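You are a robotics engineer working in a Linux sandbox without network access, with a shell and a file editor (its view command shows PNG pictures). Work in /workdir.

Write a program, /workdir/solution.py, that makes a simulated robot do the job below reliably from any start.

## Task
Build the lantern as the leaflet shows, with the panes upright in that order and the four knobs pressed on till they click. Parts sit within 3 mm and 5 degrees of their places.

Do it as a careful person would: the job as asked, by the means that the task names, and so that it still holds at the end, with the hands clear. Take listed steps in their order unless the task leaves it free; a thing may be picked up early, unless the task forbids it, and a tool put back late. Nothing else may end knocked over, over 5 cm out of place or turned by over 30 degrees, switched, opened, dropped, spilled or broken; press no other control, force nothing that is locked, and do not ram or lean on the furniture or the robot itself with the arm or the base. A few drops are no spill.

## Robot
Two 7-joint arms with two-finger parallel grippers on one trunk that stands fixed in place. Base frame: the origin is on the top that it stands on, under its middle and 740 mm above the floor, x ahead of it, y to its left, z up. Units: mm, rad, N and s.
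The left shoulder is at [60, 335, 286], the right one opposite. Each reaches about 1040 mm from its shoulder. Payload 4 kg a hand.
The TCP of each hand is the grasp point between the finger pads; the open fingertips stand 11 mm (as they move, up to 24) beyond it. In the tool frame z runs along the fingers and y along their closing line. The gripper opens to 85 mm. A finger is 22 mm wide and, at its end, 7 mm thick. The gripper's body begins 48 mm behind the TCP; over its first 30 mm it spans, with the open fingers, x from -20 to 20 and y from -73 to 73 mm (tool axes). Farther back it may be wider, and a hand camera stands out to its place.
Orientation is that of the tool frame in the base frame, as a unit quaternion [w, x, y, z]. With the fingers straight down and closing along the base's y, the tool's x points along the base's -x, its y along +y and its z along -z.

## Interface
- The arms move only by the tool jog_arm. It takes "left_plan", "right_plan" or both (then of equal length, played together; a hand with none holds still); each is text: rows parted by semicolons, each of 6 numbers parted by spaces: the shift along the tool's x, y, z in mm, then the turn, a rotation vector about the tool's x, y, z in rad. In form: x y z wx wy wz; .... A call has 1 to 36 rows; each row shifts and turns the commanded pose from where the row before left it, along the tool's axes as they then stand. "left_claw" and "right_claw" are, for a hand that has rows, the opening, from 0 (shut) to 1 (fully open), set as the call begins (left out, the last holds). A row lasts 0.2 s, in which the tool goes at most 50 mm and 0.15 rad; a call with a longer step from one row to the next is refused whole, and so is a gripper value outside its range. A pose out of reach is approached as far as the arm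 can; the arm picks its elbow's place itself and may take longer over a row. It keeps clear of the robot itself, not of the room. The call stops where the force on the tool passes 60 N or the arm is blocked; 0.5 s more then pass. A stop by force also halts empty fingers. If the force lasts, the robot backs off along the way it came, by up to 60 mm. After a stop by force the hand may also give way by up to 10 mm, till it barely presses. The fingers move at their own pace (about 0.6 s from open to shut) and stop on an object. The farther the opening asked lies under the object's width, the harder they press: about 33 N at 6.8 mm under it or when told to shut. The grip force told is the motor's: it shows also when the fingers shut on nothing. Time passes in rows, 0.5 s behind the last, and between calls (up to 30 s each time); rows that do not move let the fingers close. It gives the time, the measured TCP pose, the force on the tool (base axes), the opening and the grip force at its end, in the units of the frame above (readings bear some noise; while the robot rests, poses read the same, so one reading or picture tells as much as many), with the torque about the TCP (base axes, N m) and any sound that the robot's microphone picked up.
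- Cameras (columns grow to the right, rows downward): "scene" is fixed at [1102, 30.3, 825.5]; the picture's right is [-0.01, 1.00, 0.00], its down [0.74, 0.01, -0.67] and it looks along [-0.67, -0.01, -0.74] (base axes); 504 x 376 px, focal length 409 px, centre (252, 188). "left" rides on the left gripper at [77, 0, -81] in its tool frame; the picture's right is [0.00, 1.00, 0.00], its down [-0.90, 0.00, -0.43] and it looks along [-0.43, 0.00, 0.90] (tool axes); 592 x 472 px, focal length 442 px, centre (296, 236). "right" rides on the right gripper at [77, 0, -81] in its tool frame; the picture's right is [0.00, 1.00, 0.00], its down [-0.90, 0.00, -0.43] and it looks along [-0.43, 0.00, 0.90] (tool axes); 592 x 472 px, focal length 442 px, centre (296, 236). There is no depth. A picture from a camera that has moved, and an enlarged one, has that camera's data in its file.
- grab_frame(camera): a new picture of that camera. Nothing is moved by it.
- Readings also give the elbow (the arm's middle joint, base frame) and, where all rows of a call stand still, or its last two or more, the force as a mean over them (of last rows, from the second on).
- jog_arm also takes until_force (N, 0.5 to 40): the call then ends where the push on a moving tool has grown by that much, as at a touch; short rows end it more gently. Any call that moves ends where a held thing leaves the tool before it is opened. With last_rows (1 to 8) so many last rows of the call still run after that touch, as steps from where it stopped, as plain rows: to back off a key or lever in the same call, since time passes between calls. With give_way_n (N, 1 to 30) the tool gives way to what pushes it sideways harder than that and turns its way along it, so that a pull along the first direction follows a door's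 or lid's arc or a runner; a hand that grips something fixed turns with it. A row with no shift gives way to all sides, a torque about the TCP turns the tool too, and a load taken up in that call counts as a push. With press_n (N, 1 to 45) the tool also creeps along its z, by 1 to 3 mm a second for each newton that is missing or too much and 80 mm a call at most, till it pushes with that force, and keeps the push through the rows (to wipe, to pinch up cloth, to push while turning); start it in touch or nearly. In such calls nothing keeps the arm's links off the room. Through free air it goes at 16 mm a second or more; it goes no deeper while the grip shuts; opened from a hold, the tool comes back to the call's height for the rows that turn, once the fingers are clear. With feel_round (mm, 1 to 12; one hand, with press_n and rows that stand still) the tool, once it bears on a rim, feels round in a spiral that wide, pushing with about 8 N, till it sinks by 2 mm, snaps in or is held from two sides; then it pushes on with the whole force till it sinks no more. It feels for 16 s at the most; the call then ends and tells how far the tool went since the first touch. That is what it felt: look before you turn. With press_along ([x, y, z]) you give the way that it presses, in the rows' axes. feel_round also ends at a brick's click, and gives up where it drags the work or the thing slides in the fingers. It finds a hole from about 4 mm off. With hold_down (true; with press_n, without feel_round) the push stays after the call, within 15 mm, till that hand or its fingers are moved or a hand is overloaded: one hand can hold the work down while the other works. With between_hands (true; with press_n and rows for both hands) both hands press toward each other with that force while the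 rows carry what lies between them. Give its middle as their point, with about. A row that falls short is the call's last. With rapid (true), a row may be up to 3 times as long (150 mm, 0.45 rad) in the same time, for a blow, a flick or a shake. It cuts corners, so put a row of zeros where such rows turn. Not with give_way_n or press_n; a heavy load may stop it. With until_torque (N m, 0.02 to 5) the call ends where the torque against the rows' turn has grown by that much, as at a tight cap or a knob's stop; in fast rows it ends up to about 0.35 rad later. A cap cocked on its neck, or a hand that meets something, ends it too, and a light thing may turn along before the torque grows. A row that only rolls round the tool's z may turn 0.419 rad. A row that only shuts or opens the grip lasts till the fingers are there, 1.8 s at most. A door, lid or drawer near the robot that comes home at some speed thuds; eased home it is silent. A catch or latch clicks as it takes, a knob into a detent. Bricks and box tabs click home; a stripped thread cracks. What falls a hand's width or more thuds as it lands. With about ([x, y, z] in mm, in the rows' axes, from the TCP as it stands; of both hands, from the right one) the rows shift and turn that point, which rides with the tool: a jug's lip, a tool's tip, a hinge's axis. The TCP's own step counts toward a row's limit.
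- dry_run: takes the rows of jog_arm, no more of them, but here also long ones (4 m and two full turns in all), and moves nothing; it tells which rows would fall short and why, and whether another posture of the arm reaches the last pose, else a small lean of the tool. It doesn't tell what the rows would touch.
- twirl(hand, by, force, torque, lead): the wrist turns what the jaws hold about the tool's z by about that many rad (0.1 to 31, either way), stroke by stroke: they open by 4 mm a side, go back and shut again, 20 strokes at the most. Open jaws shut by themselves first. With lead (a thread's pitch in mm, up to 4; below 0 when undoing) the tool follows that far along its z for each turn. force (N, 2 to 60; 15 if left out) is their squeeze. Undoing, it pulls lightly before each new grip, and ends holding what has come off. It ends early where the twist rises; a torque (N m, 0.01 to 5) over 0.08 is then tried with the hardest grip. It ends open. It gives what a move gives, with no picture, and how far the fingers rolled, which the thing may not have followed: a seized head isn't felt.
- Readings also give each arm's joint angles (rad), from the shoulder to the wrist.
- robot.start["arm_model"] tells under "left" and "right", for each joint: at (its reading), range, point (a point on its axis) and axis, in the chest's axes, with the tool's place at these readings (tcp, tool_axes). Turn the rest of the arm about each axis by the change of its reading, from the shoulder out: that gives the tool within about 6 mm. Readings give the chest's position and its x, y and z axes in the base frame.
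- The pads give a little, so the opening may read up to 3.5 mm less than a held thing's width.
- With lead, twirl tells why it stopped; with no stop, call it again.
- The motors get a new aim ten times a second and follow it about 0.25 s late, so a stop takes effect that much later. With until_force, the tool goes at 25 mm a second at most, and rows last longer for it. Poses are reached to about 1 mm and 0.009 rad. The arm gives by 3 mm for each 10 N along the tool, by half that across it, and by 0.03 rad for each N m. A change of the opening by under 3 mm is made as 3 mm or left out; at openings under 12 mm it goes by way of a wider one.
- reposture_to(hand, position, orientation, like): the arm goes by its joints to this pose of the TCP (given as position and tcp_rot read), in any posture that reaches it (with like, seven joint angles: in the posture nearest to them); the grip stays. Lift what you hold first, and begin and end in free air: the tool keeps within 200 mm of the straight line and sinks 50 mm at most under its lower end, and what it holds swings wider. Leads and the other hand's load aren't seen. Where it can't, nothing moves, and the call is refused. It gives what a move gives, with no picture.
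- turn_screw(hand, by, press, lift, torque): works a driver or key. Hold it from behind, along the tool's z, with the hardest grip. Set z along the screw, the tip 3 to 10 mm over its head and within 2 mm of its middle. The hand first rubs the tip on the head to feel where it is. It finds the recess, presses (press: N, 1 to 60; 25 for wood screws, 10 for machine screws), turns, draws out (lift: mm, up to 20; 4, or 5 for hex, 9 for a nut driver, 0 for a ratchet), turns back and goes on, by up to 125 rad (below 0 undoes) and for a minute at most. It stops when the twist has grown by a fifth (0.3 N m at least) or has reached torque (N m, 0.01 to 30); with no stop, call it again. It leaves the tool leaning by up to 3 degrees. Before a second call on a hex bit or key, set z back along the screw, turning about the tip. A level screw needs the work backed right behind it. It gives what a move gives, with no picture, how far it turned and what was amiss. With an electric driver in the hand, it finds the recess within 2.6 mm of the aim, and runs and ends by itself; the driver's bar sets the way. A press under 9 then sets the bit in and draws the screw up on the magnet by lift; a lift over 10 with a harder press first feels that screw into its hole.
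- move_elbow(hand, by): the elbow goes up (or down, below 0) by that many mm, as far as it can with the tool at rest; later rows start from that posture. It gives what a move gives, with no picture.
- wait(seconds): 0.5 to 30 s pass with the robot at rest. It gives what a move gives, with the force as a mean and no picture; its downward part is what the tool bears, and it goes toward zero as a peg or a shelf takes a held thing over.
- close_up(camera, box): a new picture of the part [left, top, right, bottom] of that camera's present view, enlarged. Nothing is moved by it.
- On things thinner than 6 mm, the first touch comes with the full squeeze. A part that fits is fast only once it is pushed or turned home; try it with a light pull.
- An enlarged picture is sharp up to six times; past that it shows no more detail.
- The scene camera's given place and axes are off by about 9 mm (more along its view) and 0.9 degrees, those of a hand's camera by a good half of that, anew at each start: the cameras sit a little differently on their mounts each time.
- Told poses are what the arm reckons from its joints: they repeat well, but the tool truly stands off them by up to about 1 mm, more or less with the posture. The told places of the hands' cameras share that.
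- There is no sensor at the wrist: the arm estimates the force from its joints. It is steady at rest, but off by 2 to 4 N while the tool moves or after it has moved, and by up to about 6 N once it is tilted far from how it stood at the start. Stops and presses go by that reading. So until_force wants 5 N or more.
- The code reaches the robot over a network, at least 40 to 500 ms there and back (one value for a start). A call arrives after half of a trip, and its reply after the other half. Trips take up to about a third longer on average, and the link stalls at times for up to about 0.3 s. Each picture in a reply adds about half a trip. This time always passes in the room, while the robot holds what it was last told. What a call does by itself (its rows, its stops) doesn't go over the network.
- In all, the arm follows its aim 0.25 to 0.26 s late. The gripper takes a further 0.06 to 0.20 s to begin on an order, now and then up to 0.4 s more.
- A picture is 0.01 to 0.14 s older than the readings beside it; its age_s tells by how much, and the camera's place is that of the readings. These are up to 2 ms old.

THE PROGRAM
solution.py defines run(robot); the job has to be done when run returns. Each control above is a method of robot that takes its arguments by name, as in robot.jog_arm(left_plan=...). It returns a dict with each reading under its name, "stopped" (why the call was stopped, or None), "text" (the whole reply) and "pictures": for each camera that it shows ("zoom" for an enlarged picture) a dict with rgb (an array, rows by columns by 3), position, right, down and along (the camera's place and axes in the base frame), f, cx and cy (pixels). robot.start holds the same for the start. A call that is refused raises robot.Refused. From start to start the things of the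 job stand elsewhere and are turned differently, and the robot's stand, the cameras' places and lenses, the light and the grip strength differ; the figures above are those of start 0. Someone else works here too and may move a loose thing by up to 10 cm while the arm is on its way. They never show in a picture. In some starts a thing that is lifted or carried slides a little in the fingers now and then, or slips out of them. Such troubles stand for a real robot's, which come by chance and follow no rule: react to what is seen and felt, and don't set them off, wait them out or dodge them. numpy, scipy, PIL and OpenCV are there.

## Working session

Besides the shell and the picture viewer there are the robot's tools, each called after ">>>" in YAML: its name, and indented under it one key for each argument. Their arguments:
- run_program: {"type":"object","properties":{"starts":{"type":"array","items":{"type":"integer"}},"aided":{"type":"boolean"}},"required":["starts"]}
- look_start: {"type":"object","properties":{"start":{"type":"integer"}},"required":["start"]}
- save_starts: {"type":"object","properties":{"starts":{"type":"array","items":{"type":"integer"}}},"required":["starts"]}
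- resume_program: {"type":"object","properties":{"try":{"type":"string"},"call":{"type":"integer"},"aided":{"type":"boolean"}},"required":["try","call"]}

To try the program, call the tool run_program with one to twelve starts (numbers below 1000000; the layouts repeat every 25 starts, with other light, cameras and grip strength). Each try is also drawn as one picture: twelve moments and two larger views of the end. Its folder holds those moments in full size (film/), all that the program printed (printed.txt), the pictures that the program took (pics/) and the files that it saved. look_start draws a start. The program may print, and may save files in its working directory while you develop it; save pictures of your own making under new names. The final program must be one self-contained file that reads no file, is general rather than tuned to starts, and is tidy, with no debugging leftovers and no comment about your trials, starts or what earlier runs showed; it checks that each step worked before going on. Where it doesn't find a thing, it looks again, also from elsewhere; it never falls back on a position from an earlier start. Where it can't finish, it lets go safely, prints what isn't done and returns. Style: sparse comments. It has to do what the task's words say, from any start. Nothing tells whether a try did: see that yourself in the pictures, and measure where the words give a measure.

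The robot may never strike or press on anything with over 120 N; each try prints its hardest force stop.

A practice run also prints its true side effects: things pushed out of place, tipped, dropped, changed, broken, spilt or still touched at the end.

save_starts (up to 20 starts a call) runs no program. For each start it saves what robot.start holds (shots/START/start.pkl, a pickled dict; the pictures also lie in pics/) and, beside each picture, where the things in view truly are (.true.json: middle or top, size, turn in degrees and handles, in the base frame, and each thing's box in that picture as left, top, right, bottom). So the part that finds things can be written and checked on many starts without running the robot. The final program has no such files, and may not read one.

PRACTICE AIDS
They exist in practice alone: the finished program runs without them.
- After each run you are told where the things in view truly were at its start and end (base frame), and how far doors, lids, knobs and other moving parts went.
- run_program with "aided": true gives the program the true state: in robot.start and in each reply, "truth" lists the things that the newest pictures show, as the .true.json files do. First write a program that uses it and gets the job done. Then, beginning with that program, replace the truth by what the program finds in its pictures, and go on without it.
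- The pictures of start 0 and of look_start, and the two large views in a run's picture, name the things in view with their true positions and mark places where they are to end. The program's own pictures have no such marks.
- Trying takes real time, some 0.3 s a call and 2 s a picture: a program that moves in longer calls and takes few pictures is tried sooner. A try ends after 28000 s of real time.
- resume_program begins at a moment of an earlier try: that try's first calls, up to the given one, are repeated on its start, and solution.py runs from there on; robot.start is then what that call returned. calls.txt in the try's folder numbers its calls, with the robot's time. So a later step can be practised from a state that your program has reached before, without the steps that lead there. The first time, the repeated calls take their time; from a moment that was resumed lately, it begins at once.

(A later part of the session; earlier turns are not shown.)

>>> run_program:
  starts: [9,24,6,22,13,17]
  aided: true

```text
start 9: the program ran to its end; ended at 63 s after 40 calls; force stops 0; side effects: none; picture: runs/012_start9/film.png
truly, at the start (base frame, mm): lantern base middle [478.0, -180.0, 10.0], turned -20.0 degrees; battery tealight middle [429.0, -263.0, 13.0], turned -45.0 degrees; lantern post middle [172.0, -135.0, 69.0], turned 0.0 degrees; lantern post middle [224.0, -135.0, 69.0], turned 0.0 degrees; lantern post middle [276.0, -135.0, 69.0], turned 0.0 degrees; lantern post middle [328.0, -135.0, 69.0], turned 0.0 degrees; blossom pane middle [691.0, -177.0, 59.0], turned -16.0 degrees; sun pane middle [658.0, -288.0, 59.0], turned -16.0 degrees; leaf pane middle [707.0, -121.0, 59.0], turned -16.0 degrees; snowflake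 pane middle [675.0, -233.0, 59.0], turned -16.0 degrees; lantern frame middle [848.0, -269.0, 14.0], turned -95.0 degrees; lantern knob middle [198.0, -263.0, 27.0], turned 68.0 degrees; lantern knob middle [214.0, -201.0, 27.0], turned 43.0 degrees; lantern knob middle [265.0, -199.0, 27.0], turned -103.0 degrees; lantern leaflet middle [477.0, 54.0, 133.0], turned 1.0 degrees; lantern post board middle [250.0, -210.0, 8.0], turned 0.0 degrees
truly, at the end (base frame, mm): lantern base middle [478.0, -180.0, 10.0], turned -20.0 degrees; battery tealight middle [429.0, -263.0, 13.0], turned -45.0 degrees; lantern post middle [172.0, -135.0, 69.0], turned 0.0 degrees; lantern post middle [224.0, -135.0, 69.0], turned 0.0 degrees; lantern post middle [276.0, -135.0, 69.0], turned 0.0 degrees; lantern post middle [328.0, -135.0, 69.0], turned 0.0 degrees; blossom pane middle [691.0, -177.0, 59.0], turned -16.0 degrees; sun pane middle [658.0, -288.0, 59.0], turned -16.0 degrees; leaf pane middle [707.0, -121.0, 59.0], turned -16.0 degrees; snowflake pane middle [675.0, -233.0, 59.0], turned -16.0 degrees; lantern frame middle [848.0, -269.0, 14.0], turned -95.0 degrees; lantern knob middle [198.0, -263.0, 27.0], turned 68.0 degrees; lantern knob middle [214.0, -201.0, 27.0], turned 43.0 degrees; lantern knob middle [265.0, -199.0, 27.0], turned -103.0 degrees; lantern leaflet middle [477.0, 54.0, 133.0], turned 1.0 degrees; lantern post board middle [250.0, -210.0, 8.0], turned 0.0 degrees

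start 24: the program ran to its end; ended at 63 s after 40 calls; force stops 0; side effects: none; picture: runs/012_start24/film.png
truly, at the start (base frame, mm): lantern base middle [485.0, -166.0, 10.0], turned 7.0 degrees; battery tealight middle [343.0, -306.0, 34.0], turned 13.0 degrees; lantern post middle [172.0, -135.0, 69.0], turned 0.0 degrees; lantern post middle [224.0, -135.0, 69.0], turned 0.0 degrees; lantern post middle [276.0, -135.0, 69.0], turned 0.0 degrees; lantern post middle [328.0, -135.0, 69.0], turned 0.0 degrees; blossom pane middle [701.0, -185.0, 59.0], turned 8.0 degrees; sun pane middle [717.0, -300.0, 59.0], turned 8.0 degrees; leaf pane middle [692.0, -128.0, 59.0], turned 8.0 degrees; snowflake pane middle [709.0, -242.0, 59.0], turned 8.0 degrees; lantern frame middle [866.0, -177.0, 14.0], turned -73.0 degrees; lantern knob middle [81.0, -204.0, 11.0], turned -31.0 degrees; lantern knob middle [163.0, -266.0, 27.0], turned -22.0 degrees; lantern knob middle [257.0, -341.0, 11.0], turned -158.0 degrees; lantern knob middle [178.0, -388.0, 9.0], turned -26.0 degrees; lantern leaflet middle [500.0, 50.0, 133.0], turned 0.0 degrees
truly, at the end (base frame, mm): lantern base middle [485.0, -166.0, 10.0], turned 7.0 degrees; battery tealight middle [343.0, -306.0, 34.0], turned 13.0 degrees; lantern post middle [172.0, -135.0, 69.0], turned 0.0 degrees; lantern post middle [224.0, -135.0, 69.0], turned 0.0 degrees; lantern post middle [276.0, -135.0, 69.0], turned 0.0 degrees; lantern post middle [328.0, -135.0, 69.0], turned 0.0 degrees; blossom pane middle [701.0, -185.0, 59.0], turned 8.0 degrees; sun pane middle [717.0, -300.0, 59.0], turned 8.0 degrees; leaf pane middle [692.0, -128.0, 59.0], turned 8.0 degrees; snowflake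 pane middle [709.0, -242.0, 59.0], turned 8.0 degrees; lantern frame middle [866.0, -177.0, 14.0], turned -73.0 degrees; lantern knob middle [81.0, -204.0, 11.0], turned -31.0 degrees; lantern knob middle [163.0, -266.0, 27.0], turned -22.0 degrees; lantern knob middle [257.0, -341.0, 11.0], turned -158.0 degrees; lantern knob middle [178.0, -388.0, 9.0], turned -26.0 degrees; lantern leaflet middle [500.0, 50.0, 133.0], turned 0.0 degrees

start 6: the program ran to its end; ended at 64 s after 40 calls; force stops 0; side effects: none; picture: runs/012_start6/film.png
truly, at the start (base frame, mm): lantern base middle [439.0, 56.0, 10.0], turned 22.0 degrees; battery tealight middle [362.0, -160.0, 34.0], turned -72.0 degrees; lantern post middle [146.0, -115.0, 69.0], turned 45.0 degrees; lantern post middle [183.0, -78.0, 69.0], turned 45.0 degrees; lantern post middle [220.0, -42.0, 69.0], turned 45.0 degrees; lantern post middle [257.0, -5.0, 69.0], turned 45.0 degrees; blossom pane middle [569.0, 221.0, 59.0], turned 42.0 degrees; sun pane middle [646.0, 135.0, 59.0], turned 42.0 degrees; leaf pane middle [530.0, 264.0, 59.0], turned 42.0 degrees; snowflake pane middle [607.0, 178.0, 59.0], turned 42.0 degrees; lantern frame middle [758.0, 343.0, 11.0], turned -45.0 degrees; lantern knob middle [326.0, -285.0, 9.0], turned 47.0 degrees; lantern knob middle [196.0, -155.0, 27.0], turned 134.0 degrees; lantern knob middle [216.0, -93.0, 27.0], turned 137.0 degrees; lantern post board middle [255.0, -113.0, 8.0], turned 45.0 degrees; lantern leaflet middle [229.0, 217.0, 133.0], turned 45.0 degrees
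truly, at the end (base frame, mm): lantern base middle [439.0, 56.0, 10.0], turned 22.0 degrees; battery tealight middle [362.0, -160.0, 34.0], turned -72.0 degrees; lantern post middle [146.0, -115.0, 69.0], turned 45.0 degrees; lantern post middle [183.0, -78.0, 69.0], turned 45.0 degrees; lantern post middle [220.0, -42.0, 69.0], turned 45.0 degrees; lantern post middle [257.0, -5.0, 69.0], turned 45.0 degrees; blossom pane middle [569.0, 221.0, 59.0], turned 42.0 degrees; sun pane middle [646.0, 135.0, 59.0], turned 42.0 degrees; leaf pane middle [530.0, 264.0, 59.0], turned 42.0 degrees; snowflake pane middle [607.0, 178.0, 59.0], turned 42.0 degrees; lantern frame middle [758.0, 343.0, 11.0], turned -45.0 degrees; lantern knob middle [326.0, -285.0, 9.0], turned 47.0 degrees; lantern knob middle [196.0, -155.0, 27.0], turned 134.0 degrees; lantern knob middle [216.0, -93.0, 27.0], turned 137.0 degrees; lantern leaflet middle [229.0, 217.0, 133.0], turned 45.0 degrees; lantern post board middle [255.0, -113.0, 8.0], turned 45.0 degrees

start 22: the program ran to its end; ended at 62 s after 40 calls; force stops 0; side effects: none; picture: runs/012_start22/film.png
truly, at the start (base frame, mm): lantern base middle [534.0, -175.0, 10.0], turned -12.0 degrees; battery tealight middle [395.0, -179.0, 18.0], turned 92.0 degrees; lantern post middle [175.0, -117.0, 69.0], turned -1.0 degrees; lantern post middle [227.0, -118.0, 69.0], turned -1.0 degrees; lantern post middle [279.0, -119.0, 69.0], turned -1.0 degrees; lantern post middle [331.0, -119.0, 69.0], turned -1.0 degrees; blossom pane middle [706.0, -174.0, 59.0], turned -1.0 degrees; sun pane middle [705.0, -290.0, 59.0], turned -1.0 degrees; leaf pane middle [707.0, -116.0, 59.0], turned -1.0 degrees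; snowflake pane middle [706.0, -232.0, 59.0], turned -1.0 degrees; lantern frame middle [841.0, -151.0, 14.0], turned 1.0 degrees; lantern knob middle [148.0, -162.0, 27.0], turned -149.0 degrees; lantern knob middle [198.0, -193.0, 27.0], turned 170.0 degrees; lantern knob middle [236.0, -349.0, 11.0], turned -60.0 degrees; lantern knob middle [59.0, -239.0, 9.0], turned -102.0 degrees; lantern leaflet middle [500.0, 50.0, 133.0], turned 0.0 degrees
truly, at the end (base frame, mm): lantern base middle [534.0, -175.0, 10.0], turned -12.0 degrees; battery tealight middle [395.0, -179.0, 18.0], turned 92.0 degrees; lantern post middle [175.0, -117.0, 69.0], turned -1.0 degrees; lantern post middle [227.0, -118.0, 69.0], turned -1.0 degrees; lantern post middle [279.0, -119.0, 69.0], turned -1.0 degrees; lantern post middle [331.0, -119.0, 69.0], turned -1.0 degrees; blossom pane middle [706.0, -174.0, 59.0], turned -1.0 degrees; sun pane middle [705.0, -290.0, 59.0], turned -1.0 degrees; leaf pane middle [707.0, -116.0, 59.0], turned -1.0 degrees; snowflake pane middle [706.0, -232.0, 59.0], turned -1.0 degrees; lantern frame middle [841.0, -151.0, 14.0], turned 1.0 degrees; lantern knob middle [148.0, -162.0, 27.0], turned -149.0 degrees; lantern knob middle [198.0, -193.0, 27.0], turned 170.0 degrees; lantern knob middle [236.0, -349.0, 11.0], turned -60.0 degrees; lantern knob middle [59.0, -239.0, 9.0], turned -102.0 degrees; lantern leaflet middle [500.0, 50.0, 133.0], turned 0.0 degrees

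start 13: the program ran to its end; ended at 66 s after 40 calls; force stops 0; side effects: none; picture: runs/012_start13/film.png
truly, at the start (base frame, mm): lantern base middle [391.0, 61.0, 10.0], turned 17.0 degrees; battery tealight middle [293.0, -106.0, 34.0], turned 26.0 degrees; lantern post middle [146.0, -115.0, 69.0], turned 45.0 degrees; lantern post middle [183.0, -79.0, 69.0], turned 45.0 degrees; lantern post middle [220.0, -42.0, 69.0], turned 45.0 degrees; lantern post middle [257.0, -5.0, 69.0], turned 45.0 degrees; blossom pane middle [556.0, 203.0, 59.0], turned 34.0 degrees; sun pane middle [621.0, 107.0, 59.0], turned 34.0 degrees; leaf pane middle [524.0, 251.0, 59.0], turned 34.0 degrees; snowflake pane middle [589.0, 155.0, 59.0], turned 34.0 degrees; lantern frame middle [713.0, 312.0, 14.0], turned 6.0 degrees; lantern knob middle [288.0, -233.0, 27.0], turned 27.0 degrees; lantern knob middle [179.0, -272.0, 9.0], turned 159.0 degrees; lantern knob middle [372.0, -201.0, 11.0], turned -175.0 degrees; lantern knob middle [339.0, -221.0, 11.0], turned -43.0 degrees; lantern pane board middle [634.0, 222.0, 13.0], turned 34.0 degrees
truly, at the end (base frame, mm): lantern base middle [391.0, 61.0, 10.0], turned 17.0 degrees; battery tealight middle [293.0, -106.0, 34.0], turned 26.0 degrees; lantern post middle [146.0, -115.0, 69.0], turned 45.0 degrees; lantern post middle [183.0, -79.0, 69.0], turned 45.0 degrees; lantern post middle [220.0, -42.0, 69.0], turned 45.0 degrees; lantern post middle [257.0, -5.0, 69.0], turned 45.0 degrees; blossom pane middle [556.0, 203.0, 59.0], turned 34.0 degrees; sun pane middle [621.0, 107.0, 59.0], turned 34.0 degrees; leaf pane middle [524.0, 251.0, 59.0], turned 34.0 degrees; snowflake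 pane middle [589.0, 155.0, 59.0], turned 34.0 degrees; lantern frame middle [713.0, 312.0, 14.0], turned 6.0 degrees; lantern knob middle [288.0, -233.0, 27.0], turned 27.0 degrees; lantern knob middle [179.0, -272.0, 9.0], turned 159.0 degrees; lantern knob middle [372.0, -201.0, 11.0], turned -175.0 degrees; lantern knob middle [339.0, -221.0, 11.0], turned -43.0 degrees; lantern leaflet middle [224.0, 211.0, 133.0], turned 47.0 degrees

start 17: the program ran to its end; ended at 61 s after 40 calls; force stops 0; side effects: none; picture: runs/012_start17/film.png
truly, at the start (base frame, mm): lantern base middle [522.0, -218.0, 10.0], turned 9.0 degrees; battery tealight middle [351.0, -260.0, 34.0], turned -51.0 degrees; lantern post middle [172.0, -135.0, 69.0], turned 0.0 degrees; lantern post middle [224.0, -135.0, 69.0], turned 0.0 degrees; lantern post middle [276.0, -135.0, 69.0], turned 0.0 degrees; lantern post middle [328.0, -135.0, 69.0], turned 0.0 degrees; blossom pane middle [660.0, -192.0, 59.0], turned 7.0 degrees; sun pane middle [673.0, -307.0, 59.0], turned 7.0 degrees; leaf pane middle [654.0, -134.0, 59.0], turned 7.0 degrees; snowflake pane middle [667.0, -249.0, 59.0], turned 7.0 degrees; lantern frame middle [867.0, -287.0, 13.0], turned 172.0 degrees; lantern knob middle [169.0, -32.0, 9.0], turned 45.0 degrees; lantern knob middle [176.0, -294.0, 27.0], turned 178.0 degrees; lantern knob middle [133.0, -58.0, 11.0], turned -77.0 degrees; lantern leaflet middle [477.0, 53.0, 133.0], turned 0.0 degrees; lantern pane board middle [738.0, -211.0, 13.0], turned 7.0 degrees
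truly, at the end (base frame, mm): lantern base middle [522.0, -218.0, 10.0], turned 9.0 degrees; battery tealight middle [351.0, -260.0, 34.0], turned -51.0 degrees; lantern post middle [172.0, -135.0, 69.0], turned 0.0 degrees; lantern post middle [224.0, -135.0, 69.0], turned 0.0 degrees; lantern post middle [276.0, -135.0, 69.0], turned 0.0 degrees; lantern post middle [328.0, -135.0, 69.0], turned 0.0 degrees; blossom pane middle [660.0, -192.0, 59.0], turned 7.0 degrees; sun pane middle [673.0, -307.0, 59.0], turned 7.0 degrees; leaf pane middle [654.0, -134.0, 59.0], turned 7.0 degrees; snowflake pane middle [667.0, -249.0, 59.0], turned 7.0 degrees; lantern frame middle [867.0, -287.0, 13.0], turned 172.0 degrees; lantern knob middle [169.0, -32.0, 9.0], turned 45.0 degrees; lantern knob middle [176.0, -294.0, 27.0], turned 178.0 degrees; lantern knob middle [133.0, -58.0, 11.0], turned -77.0 degrees; lantern pane board middle [738.0, -211.0, 13.0], turned 7.0 degrees; lantern leaflet middle [477.0, 53.0, 133.0], turned 0.0 degrees
```

```bash
cd /workdir && ls && wc -l src/*.py && cat src/a_geom.py src/b_shapes.py
```

```text
build.py
core.py
dev_data.py
dev_log.py
lib0.py
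meas.py
mont.py
old_geom.py
pics
runs
shots
solution.py
src
start0
t.py
tr.py
v
  199 src/a_geom.py
   91 src/b_shapes.py
  250 src/c_vision.py
  286 src/d_arm.py
  826 total
"""Builds the lantern kit: tealight, posts, panes, frame and knobs. Units: mm, rad, N."""
import itertools

import cv2
import numpy as np
from scipy import ndimage
from scipy.optimize import least_squares
from scipy.spatial.transform import Rotation

X, Y, Z = np.eye(3)
DEG = np.pi / 180
CORNERS = np.array([(-1, -1), (1, -1), (1, 1), (-1, 1)], float)
norm = np.linalg.norm
rng = np.random.default_rng(0)


class Trouble(Exception):
    """A step did not work; it may be tried again."""


# ---------------------------------------------------------------- geometry

def unit(v):
    return v / np.maximum(norm(v, axis=-1, keepdims=True), 1e-9)


def turn(vector):
    return cv2.Rodrigues(np.array(vector, float))[0]


def rotvec(R):
    return cv2.Rodrigues(np.ascontiguousarray(R))[0].ravel()


def heading(angle):
    return np.array([np.cos(angle), np.sin(angle), 0.0])


def bearing(v):
    return np.arctan2(v[1], v[0])


def between(a, b):
    return np.arccos(np.clip(unit(a) @ unit(b), -1, 1))


def wrap(angle):
    return (angle + np.pi) % (2 * np.pi) - np.pi


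def swing(a, b):
    """The shortest rotation that takes direction a to direction b."""
    axis = np.cross(a, b)
    return turn((unit(axis) if norm(axis) > 1e-9 else X) * between(a, b))


def flat(v):
    return np.asarray(v, float) * (1, 1, 0)


class Pose:
    def __init__(self, p=(0, 0, 0), R=None):
        self.p = np.array(p, float)
        self.R = np.eye(3) if R is None else R

    x = property(lambda self: self.R[:, 0])
    y = property(lambda self: self.R[:, 1])
    z = property(lambda self: self.R[:, 2])

    def __matmul__(self, other):
        if isinstance(other, Pose):
            return Pose(self.R @ other.p + self.p, self.R @ other.R)
        return np.asarray(other, float) @ self.R.T + self.p

    def inv(self):
        return Pose(-self.p @ self.R, self.R.T)

    def local(self, points):
        return (points - self.p) @ self.R

    def shifted(self, by):
        return Pose(self.p + by, self.R)

    def twisted(self, twist):
        return Pose(self.p + twist[:3], turn(twist[3:]) @ self.R)

    def toward(self, other, share):
        return self.twisted(share * np.r_[other.p - self.p, rotvec(other.R @ self.R.T)])


def standing(p, yaw=0.0):
    return Pose(p, turn(Z * yaw))


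def freedom(shifts=(), turns=()):
    """The twists that a fit may use, each as long as the doubt about it."""
    return np.array([np.r_[s, 0, 0, 0] for s in shifts] + [np.r_[0, 0, 0, t] for t in turns], float)


class Solid:
    """A box, a rod along z or a ball, given by its half sizes."""

    def __init__(self, kind, pose, half):
        self.kind = kind
        self.pose = pose if isinstance(pose, Pose) else Pose(pose)
        self.half = np.array(half, float)

    def at(self, pose):
        return Solid(self.kind, pose @ self.pose, self.half)

    def grown(self, by):
        return Solid(self.kind, self.pose, self.half + by)

    def distance(self, points):
        q = self.pose.local(points)
        if self.kind == 'ball':
            return norm(q, axis=1) - self.half[0]
        if self.kind == 'rod':
            d = np.c_[norm(q[:, :2], axis=1), abs(q[:, 2])] - self.half[1:]
        else:
            d = abs(q) - self.half
        return norm(np.maximum(d, 0), axis=1) + np.minimum(d.max(1), 0)

    def hides(self, points, eye):
        half = self.half - 0.08
        q = self.pose.local(points)
        d = self.pose.local(eye) - q + 1e-7
        a, b = (-half - q) / d, (half - q) / d
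        enter, leave = np.minimum(a, b).max(1), np.maximum(a, b).min(1)
        if self.kind != 'box':
            k = 3 if self.kind == 'ball' else 2
            q, d = q[:, :k], d[:, :k]
            dd, qd = (d * d).sum(1), (q * d).sum(1)
            root = np.sqrt(np.maximum(qd ** 2 - dd * ((q * q).sum(1) - half[0] ** 2), 0))
            enter, leave = np.maximum(enter, (-qd - root) / dd), np.minimum(leave, (root - qd) / dd)
        return np.maximum(enter, 0) < np.minimum(leave, 1)


def box(low, high):
    low, high = np.array(low, float), np.array(high, float)
    return Solid('box', (low + high) / 2, abs(high - low) / 2)


def rod(radius, low, high, x=0.0, y=0.0):
    return Solid('rod', (x, y, (low + high) / 2), (radius, radius, (high - low) / 2))


def ball(radius, centre):
    return Solid('ball', centre, (radius,) * 3)


def hidden(points, eye, solids):
    out = np.zeros(len(points), bool)
    for solid in solids:
        out |= solid.hides(points, eye)
    return out


# Edges are rows of a point and the edge's direction there.
def line(a, b, step):
    a, b = np.array(a, float), np.array(b, float)
    n = max(2, int(norm(b - a) / step))
    return np.c_[a + np.outer((np.arange(n) + 1) / (n + 1), b - a), np.tile(unit(b - a), (n, 1))]


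def loop(corners, z, step):
    return np.vstack([line((*a, z), (*b, z), step) for a, b in zip(corners, np.roll(corners, -1, 0))])


def square(half, z, step, centre=(0, 0)):
    return loop(CORNERS * half + centre, z, step)


def ring(radius, z, centre=(0, 0)):
    angles = np.linspace(0, 2 * np.pi, int(16 + 2.5 * radius), endpoint=False)
    c, s = np.cos(angles), np.sin(angles)
    return np.c_[centre[0] + radius * c, centre[1] + radius * s, z + 0 * c, -s, c, 0 * c]


def moved(edges, pose):
    return np.c_[pose @ edges[:, :3], edges[:, 3:] @ pose.R.T]


def contour(profile, eye):
    """The outline that a body of revolution, given as (radius, height) pairs, shows to eye."""
    profile = np.array(profile, float)
    normals = unit(np.diff(profile, axis=0)[:, ::-1] * (1, -1))
    out = [np.zeros((0, 6))]
    for k, ((r, z), (r2, z2), (nr, nz)) in enumerate(zip(profile, profile[1:], normals)):
        cos = (r - nz * (eye[2] - z) / max(nr, 1e-6)) / max(norm(eye[:2]), 1e-6)
        if abs(cos) < 1:
            for side in (-1, 1):
                way = heading(bearing(eye) + side * np.arccos(cos))
                out.append(line(way * r + Z * z, way * r2 + Z * z2, 1.5))
        if k and normals[k - 1, 1] < nz:
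            rim = ring(r, z)
            sight = np.c_[rim[:, :2] @ eye[:2] / r - r, eye[2] - rim[:, 2]]
            out.append(rim[(sight @ normals[k - 1]) * (sight @ normals[k]) < 0])
    return np.vstack(out)


# ---------------------------------------------------------------- the kit

class Shape:
    """What a thing is made of: solids, sharp edges and turned surfaces."""

    def __init__(self, name, colour, solids, edges=(), lathes=(), halo=7.0):
        self.name, self.colour, self.solids, self.lathes = name, colour, solids, lathes
        self.edges = np.vstack([np.zeros((0, 6)), *edges])
        cube = np.array(list(itertools.product((-1, 1), repeat=3)))
        self.corners = np.vstack([s.pose @ (cube * s.half) for s in solids])
        low, high = self.corners.min(0), self.corners.max(0)
        self.centre, self.radius = (low + high) / 2, norm(high - low) / 2
        cloud = rng.uniform(low - halo, high + halo, (20000, 3))
        gap = np.min([s.distance(cloud) for s in solids], axis=0)
        self.inside, self.around = cloud[gap < 0][:150], cloud[(gap > 0.7 * halo) & (gap < halo)][:150]

    def outline(self, eye):
        return np.vstack([self.edges] + [contour(profile, eye) for profile in self.lathes])


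class Thing:
    def __init__(self, shape, pose):
        self.shape, self.pose = shape, pose

    centre = property(lambda self: self.pose @ self.shape.centre)
    solids = property(lambda self: [s.at(self.pose) for s in self.shape.solids])
    lean = property(lambda self: between(self.pose.z, Z))


def solids_of(things):
    return [s for thing in things for s in thing.solids]


def prism(corners, low, high, step, long_step):
    sides = [line((*c, low), (*c, high), long_step) for c in corners]
    return [loop(corners, low, step), loop(corners, high, step)] + sides


PITCH, DECK, TENON, BODY, PIN, FRAME_THICK, RECESS = 42.0, 20.0, 12.0, 100.0, 118.0, 10.0, 5.0

BASE = Shape('base', 'brown', [box((-56, -56, 0), (56, 56, DECK - 0.6))],
             [square(55.7, DECK, 6), square(56, 0, 12), ring(19.4, DECK - 0.5)]
             + [square(5.4, DECK - 0.6, 1.5, c * PITCH) for c in CORNERS])

SECTION = np.array([(-8, -8), (8, -8), (8, -2.15), (4, -2.15), (4, 2.15), (8, 2.15), (8, 8),
                    (2.15, 8), (2.15, 4), (-2.15, 4), (-2.15, 8), (-8, 8)]).clip(-7.92, 7.92)
POST = Shape('post', 'tan',
             [box((-7.92, -7.92, 0), (x, y, BODY)) for x, y in ((7.92, -2.15), (4, 4), (-2.15, 7.92))]
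             + [box((2.15, 2.15, 0), (7.92, 7.92, BODY)), box((-5, -5, -TENON), (5, 5, 0)), rod(3.5, BODY, PIN - 1.2)],
             [loop(SECTION, 0, 1.5), loop(SECTION, BODY, 1), square(5, -TENON, 1), ring(2.3, PIN)]
             + [line((*c, 0), (*c, BODY), 5) for c in SECTION if abs(c).max() > 7],
             [[(3.5, BODY), (3.5, PIN - 1.2), (2.3, PIN)]])

FRAME = Shape('frame', 'brown',
              [box((-56, 32, 0), (56, 56, FRAME_THICK)).at(standing((0, 0, 0), k * 90 * DEG)) for k in range(4)],
              [square(half, z, step) for half in (56, 32) for z, step in ((0, 8), (FRAME_THICK, 4))]
              + [ring(4.1, FRAME_THICK, c * PITCH) for c in CORNERS])

TEALIGHT = Shape('tealight', 'white', [rod(18.5, 0, 16), rod(2, 16, 33)], [ring(18.5, 0), ring(18.5, 16)],
                 [[(18.5, 0), (18.5, 16)], [(2.5, 19), (4.2, 23), (3.3, 29), (0.3, 35)]])

KNOB = Shape('knob', 'gold', [rod(8.5, 0, 9.5), ball(9.3, (0, 0, 12.7))], [ring(8.5, 0), ring(8.5, 9.5)],
             [[(8.5, 0), (8.5, 9.5)], [(7.5, 10), (10, 13), (7.7, 19), (0.1, 22)]], halo=4)

PANES = [Shape(name + ' pane', colour, [box((-37.5, -1.5, 0), (37.5, 1.5, 99))],
               prism(CORNERS * (37.5, 1.5), 0, 99, 4, 4)
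               + [line((x, -1.2, z), (x, 1.2, z), 0.4) for x in (-37.5, 37.5) for z in (0, 99)])
         for name, colour in (('blossom', 'pink'), ('sun', 'yellow'), ('leaf', 'green'), ('snowflake', 'blue'))]

RACK_HOLES = np.array([(x, 75.0, 16.0) for x in (-78, -26, 26, 78)])
POST_BOARD = Shape('post board', 'grey', [box((-110, -120, 0), (110, 120, 16))],
                   [loop(CORNERS * (110, 120), z, step) for z, step in ((0, 12), (16, 6))], halo=12)

RACK_SLOTS = np.array([(-75.0, y, 9.0) for y in (-87, -29, 29, 87)])
PANE_BOARD = Shape('pane board', 'grey',
                   [box((-120, -120, 0), (120, 120, 9))] + [box(p - (30, 8, 0), p + (30, 8, 16)) for p in RACK_SLOTS],
                   [square(120, 9, 6), square(120, 0, 12)], halo=12)

SHEET = Pose((0, -96, 0), turn(X * 63 * DEG))
LEAFLET = Shape('leaflet', 'white', [box((-210, 0, -2), (210, 297, 0)).at(SHEET)],
                [moved(loop(CORNERS * (210, 148.5) + (0, 148.5), 0, 10), SHEET)], halo=20)

# Where the parts belong, in the base's frame.
QUARTERS = [standing((0, 0, 0), k * 90 * DEG) for k in range(4)]
POST_SEATS = [q @ Pose((-PITCH, -PITCH, DECK)) for q in QUARTERS]
PANE_SEATS = [q @ Pose((0, -PITCH, DECK)) for q in QUARTERS]
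KNOB_SEATS = [seat.shifted(Z * (BODY + FRAME_THICK)) for seat in POST_SEATS]
FRAME_SEAT = Pose(Z * (DECK + BODY))
TEALIGHT_SEAT = Pose(Z * (DECK - RECESS))
```

```bash
cd /workdir && cat src/c_vision.py
```

```text
# ---------------------------------------------------------------- seeing

# Hue (degrees) and saturation: no, full, full and no membership; then the least brightness.
COLOURS = {
    'brown': ((-5, 10, 28, 33), (0.06, 0.14, 1, 2), 0.0),
    'tan': ((22, 27, 40, 46), (0.24, 0.34, 1, 2), 0.1),
    'gold': ((33, 39, 62, 80), (0.3, 0.45, 1, 2), 0.12),
    'grey': ((24, 31, 70, 110), (-1, 0, 0.26, 0.34), 0.25),
    'white': ((-190, -180, 180, 190), (-1, 0, 0.13, 0.22), 0.72),
    'mat': ((140, 155, 190, 200), (0.12, 0.2, 1, 2), 0.12),
    'pink': ((295, 310, 348, 358), (0.1, 0.2, 1, 2), 0.2),
    'yellow': ((40, 45, 62, 70), (0.3, 0.45, 1, 2), 0.25),
    'green': ((85, 100, 138, 150), (0.15, 0.25, 1, 2), 0.18),
    'blue': ((192, 200, 225, 240), (0.25, 0.4, 1, 2), 0.25),
}


class Camera:
    def __init__(self, name):
        self.name = name
        self.mount = Pose()  # where it truly sits, relative to its told place


class View:
    def __init__(self, picture, camera):
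        self.rgb, self.camera, self.f = np.asarray(picture['rgb']), camera, picture['f']
        u, _, vt = np.linalg.svd(np.c_[picture['right'], picture['down'], picture['along']])
        self.told = Pose(picture['position'], u @ vt)
        self.middle = np.array([picture['cx'], picture['cy']]) - 0.5
        self.size = np.array(self.rgb.shape[1::-1])
        self.blockers = []
        self.maps = {}

    pose = property(lambda self: self.told @ self.camera.mount)

    def project(self, points):
        q = self.pose.local(points)
        return self.middle + self.f * q[..., :2] / np.maximum(q[..., 2:], 1.0)

    def rays(self, pixels):
        return np.c_[(pixels - self.middle) / self.f, np.ones(len(pixels))] @ self.pose.R.T

    def shows(self, points, border=2):
        pixels = self.project(points)
        return ((pixels > border) & (pixels < self.size - 1 - border)).all(-1)

    def layer(self, name):
        """The picture in Lab or HSV, the part that the hand leaves open, or the membership of a colour."""
        if name in self.maps:
            return self.maps[name]
        if name == 'lab':
            out = cv2.cvtColor(self.rgb.astype(np.float32) / 255, cv2.COLOR_RGB2Lab) * np.float32([1, 1.3, 1.3])
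        elif name == 'hsv':
            out = cv2.cvtColor(cv2.GaussianBlur(self.rgb.astype(np.float32) / 255, (0, 0), 0.8), cv2.COLOR_RGB2HSV)
        elif name == 'open':
            rows, columns = np.mgrid[2:self.size[1]:4, 2:self.size[0]:4]
            far = self.pose.p + 3000 * self.rays(np.c_[columns.ravel(), rows.ravel()])
            free = ndimage.minimum_filter(~hidden(far, self.pose.p, self.blockers).reshape(rows.shape), 3)
            out = cv2.resize(free.astype(np.float32), tuple(map(int, self.size)), interpolation=cv2.INTER_NEAREST)
        else:
            hues, saturations, dark = COLOURS[name]
            h, s, v = cv2.split(self.layer('hsv'))
            h = (h - np.mean(hues) + 180) % 360 - 180 + np.mean(hues)
            out = (np.interp(h, hues, (0, 1, 1, 0)) * np.interp(s, saturations, (0, 1, 1, 0))
                   * np.interp(v, (dark - 0.08, dark + 0.08), (0, 1))).astype(np.float32) * self.layer('open')
        self.maps[name] = out
        return out

    def sample(self, points, *names):
        pixels = np.rint(self.project(points)).astype(int)
        shown = ((pixels >= 0) & (pixels < self.size)).all(-1)
        pixels[~shown] = 0
        return [self.layer(name)[pixels[..., 1], pixels[..., 0]] * shown for name in names]

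    def probe(self, edges, reach):
        """Looks across each edge for steps in colour: their offsets (mm), their strengths and the way across."""
        pose = self.pose
        points = edges[:, :3]
        across = unit(np.cross(edges[:, 3:], points - pose.p))
        pixels = self.project(points)
        along = unit(self.project(points + 0.1 * edges[:, 3:]) - pixels)
        normal = along[:, ::-1] * (1, -1)
        scale = ((self.project(points + 0.1 * across) - pixels) * normal).sum(1) / 0.1
        span = np.ceil(min(reach * np.median(abs(scale)), 70)) + 4
        steps = np.arange(-span, span + 0.1, 0.5)
        strip = 0
        for side in (-1, 0, 1):
            grid = ((pixels + side * along)[:, None] + steps[:, None] * normal[:, None]).astype(np.float32)
            strip = strip + cv2.remap(self.layer('lab'), grid, None, cv2.INTER_LINEAR, borderMode=cv2.BORDER_REPLICATE)
        slope = norm(ndimage.gaussian_filter1d(strip / 3, 1.8, axis=1, order=1), axis=2) * 2
        before, here, after = slope[:, :-2], slope[:, 1:-1], slope[:, 2:]
        peaks = here * ((here >= before) & (here > after))
        best = np.argsort(-peaks, axis=1)[:, :5]
        fine = steps[1:-1] + 0.25 * (after - before) / np.maximum(2 * here - before - after, 1e-6)
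        height = np.take_along_axis(peaks, best, 1)
        nearby = np.take_along_axis(ndimage.maximum_filter1d(here, 21, axis=1), best, 1)
        strength = height ** 2 / (height ** 2 + 1.5 ** 2) * height / (nearby + 1e-6)
        offsets = np.take_along_axis(fine, best, 1).clip(-span, span) / scale[:, None]
        return offsets, strength, across, 1 / abs(scale)


def visible(things, view, others=()):
    eye = view.pose.p
    edges = np.vstack([moved(t.shape.outline(t.pose.local(eye)), t.pose) for t in things])
    edges = edges[view.shows(edges[:, :3]) & (norm(np.cross(edges[:, 3:], unit(edges[:, :3] - eye)), axis=1) > 0.1)]
    for solid in solids_of(things) + list(others) + view.blockers:
        edges = edges[~solid.hides(edges[:, :3], eye)]
    return edges


def agree(slopes, offsets, strengths, pixel, reach, tries):
    """The small move (in units of doubt) that lays most model edges on picture edges, and the share that it lays there."""
    def support(moves, width):
        miss = (offsets - (moves @ slopes.T)[..., None]) / np.hypot(width, 0.7 * pixel)[:, None]
        return strengths * np.exp(-0.5 * miss.astype(np.float32) ** 2)

    def merit(moves, width):
        return support(moves, width).max(2).mean(1) - 0.004 * (moves ** 2).sum(1)

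    count = slopes.shape[1]
    moves = np.vstack([np.zeros(count), rng.normal(0, 0.8, (tries, count))])
    moves = moves[np.r_[0, np.argsort(-merit(moves, reach / 7))[:min(tries, 8)]]]
    for width in np.geomspace(max(reach / 4, 0.25), 0.15, 8):
        weights = support(moves, width)
        wanted = offsets[np.arange(len(offsets)), weights.argmax(2)]
        weights = weights.max(2) / (width ** 2 + 0.5 * pixel ** 2) / 8
        normal = np.einsum('mn,ni,nj->mij', weights, slopes, slopes) + np.eye(count)
        moves = np.linalg.solve(normal, ((weights * wanted) @ slopes)[..., None])[..., 0]
    best = moves[merit(moves, 0.2).argmax()]
    return best, float(support(best[None], 0.3).max(2).mean())


def fit(things, views, twists, reach, others=(), pivot=None):
    """Moves the things as one until their edges lie on those in the views. Gives the share of edges that match."""
    share = 0.0
    for part, tries in ((1, 300), (0.4, 0)):
        centre = things[0].centre if pivot is None else pivot
        rows = []
        for view in views:
            edges = visible(things, view, others)
            if len(edges):
                edges = edges[np.linspace(0, len(edges) - 1, min(len(edges), 1200 // len(views))).astype(int)]
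                offsets, strengths, across, pixel = view.probe(edges, reach * part)
                rows.append((np.c_[across, np.cross(edges[:, :3] - centre, across)] @ twists.T, offsets, strengths, pixel))
        if sum(len(row[0]) for row in rows) < 12:
            return 0.0
        move, share = agree(*map(np.concatenate, zip(*rows)), reach * part, tries)
        change = Pose(centre).twisted(move @ twists) @ Pose(-centre)
        for thing in things:
            thing.pose = change @ thing.pose
    return share


def level(shift, yaw, lift=0.3):
    return freedom([X * shift, Y * shift, Z * lift], [Z * yaw * DEG])


def loose(shift, angle):
    return freedom(np.eye(3) * shift, np.eye(3) * angle * DEG)


def coverage(points, colour, views):
    """How much of each set of points has the colour, over the views that show it."""
    hits = seen = 0
    for view in views:
        member, shown = view.sample(points, colour, 'open')
        hits, seen = hits + member.sum(-1), seen + shown.sum(-1)
    return hits / np.maximum(seen, 0.7 * points.shape[-2] * min(len(views), 2))


def likeness(shape, places, turns, views, count=150):
    inside, around = (coverage(places[:, None] + points[:count] @ turns.transpose(0, 2, 1), shape.colour, views)
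                      for points in (shape.inside, shape.around))
    return inside - around


def propose(shape, views, rests, allowed, keep, seeds=3000, tumble=0.0):
    """Poses in which the shape, resting in one of the given ways, fills a patch of its colour; the likeliest first."""
    def spun(turns, angles):
        return Rotation.from_rotvec(angles).as_matrix() @ turns

    places, turns = [np.zeros((0, 3))], [np.zeros((0, 3, 3))]
    for view in views:
        pixels = np.argwhere(view.layer(shape.colour) > 0.5)[:, ::-1]
        if len(pixels):
            n = 8 * seeds
            rays = view.rays(rng.choice(pixels, n))
            which = rng.integers(len(rests), size=n)
            R = spun(np.array([r.R for r in rests])[which], np.outer(rng.uniform(-np.pi, np.pi, n), Z))
            arms = np.einsum('nij,nj->ni', R, rng.choice(shape.inside, n))
            drop = np.array([r.p[2] for r in rests])[which] + arms[:, 2] - view.pose.p[2]
            p = view.pose.p + rays * (drop / np.minimum(rays[:, 2], -0.05))[:, None] - arms
            good = np.flatnonzero(allowed(p + R @ shape.centre))[:seeds]
            places.append(p[good])
            turns.append(R[good])
    places, turns = np.concatenate(places), np.concatenate(turns)
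    scores = likeness(shape, places, turns, views, 24)
    found = []
    while len(found) < keep and len(scores) and scores.max() > 0.08:
        p, R = places[scores.argmax()], turns[scores.argmax()]
        scores[norm(places + turns @ shape.centre - p - R @ shape.centre, axis=1) < max(0.35 * shape.radius, 12)] = 0
        for size in np.geomspace(0.2, 0.02, 7):
            noise = rng.normal(0, size, (60, 6)) * rng.uniform(0.2, 1, (60, 1)) * (1, 1, tumble / 8, tumble, tumble, 1.5 + tumble)
            noise[0] = 0
            Rs = spun(R, noise[:, 3:])
            ps = p + (R - Rs) @ shape.centre + noise[:, :3] * shape.radius * 0.6
            marks = likeness(shape, ps, Rs, views)
            p, R = ps[marks.argmax()], Rs[marks.argmax()]
        found.append((marks.max(), Pose(p, R)))
    return [Thing(shape, pose) for _, pose in sorted(found, key=lambda item: -item[0])]


def filled(thing, views, others=()):
    """The share of the thing's unhidden body that has its colour."""
    hits = seen = 0
    for view in views:
        points = thing.pose @ thing.shape.inside
        member, shown = view.sample(points[~hidden(points, view.pose.p, others)], thing.shape.colour, 'open')
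        hits, seen = hits + member.sum(), seen + shown.sum()
    return hits / max(seen, 20)


def calibrate(camera, things, views, others=()):
    """Finds the camera's mount from views of things that stood still. Gives the mismatch (mm) of each view."""
    first = things[0].pose
    seen = []
    for view in views:
        copies = [Thing(t.shape, t.pose) for t in things]
        fit(copies, [view], level(6, 2, 3), 14, others)
        share = fit(copies, [view], loose(1.5, 0.5), 2.5, others)
        edges = visible(copies, view, others)[:, :3]
        if share > 0.4:
            seen.append((view, copies[0].pose.local(edges), view.project(edges)))
    if len(seen) < 4:
        return None

    def misses(x):
        camera.mount = Pose().twisted(x[:6])
        pose = first.twisted(np.r_[x[6:8], -first.p[2], 0, 0, x[8]])
        return pose, [(v.project(pose @ p) - pixels).ravel() * norm(v.pose.p - pose.p) / v.f / len(p) ** 0.5
                      for v, p, pixels in seen]

    doubt = np.r_[[5] * 3, [0.01] * 3, 50, 50, 1]
    x = least_squares(lambda x: np.concatenate(misses(x)[1] + [0.1 * x / doubt]), np.zeros(9), x_scale=doubt).x
    pose, left = misses(x)
    for thing in things:
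        thing.pose = pose @ first.inv() @ thing.pose
    return np.array([norm(miss) for miss in left])
```

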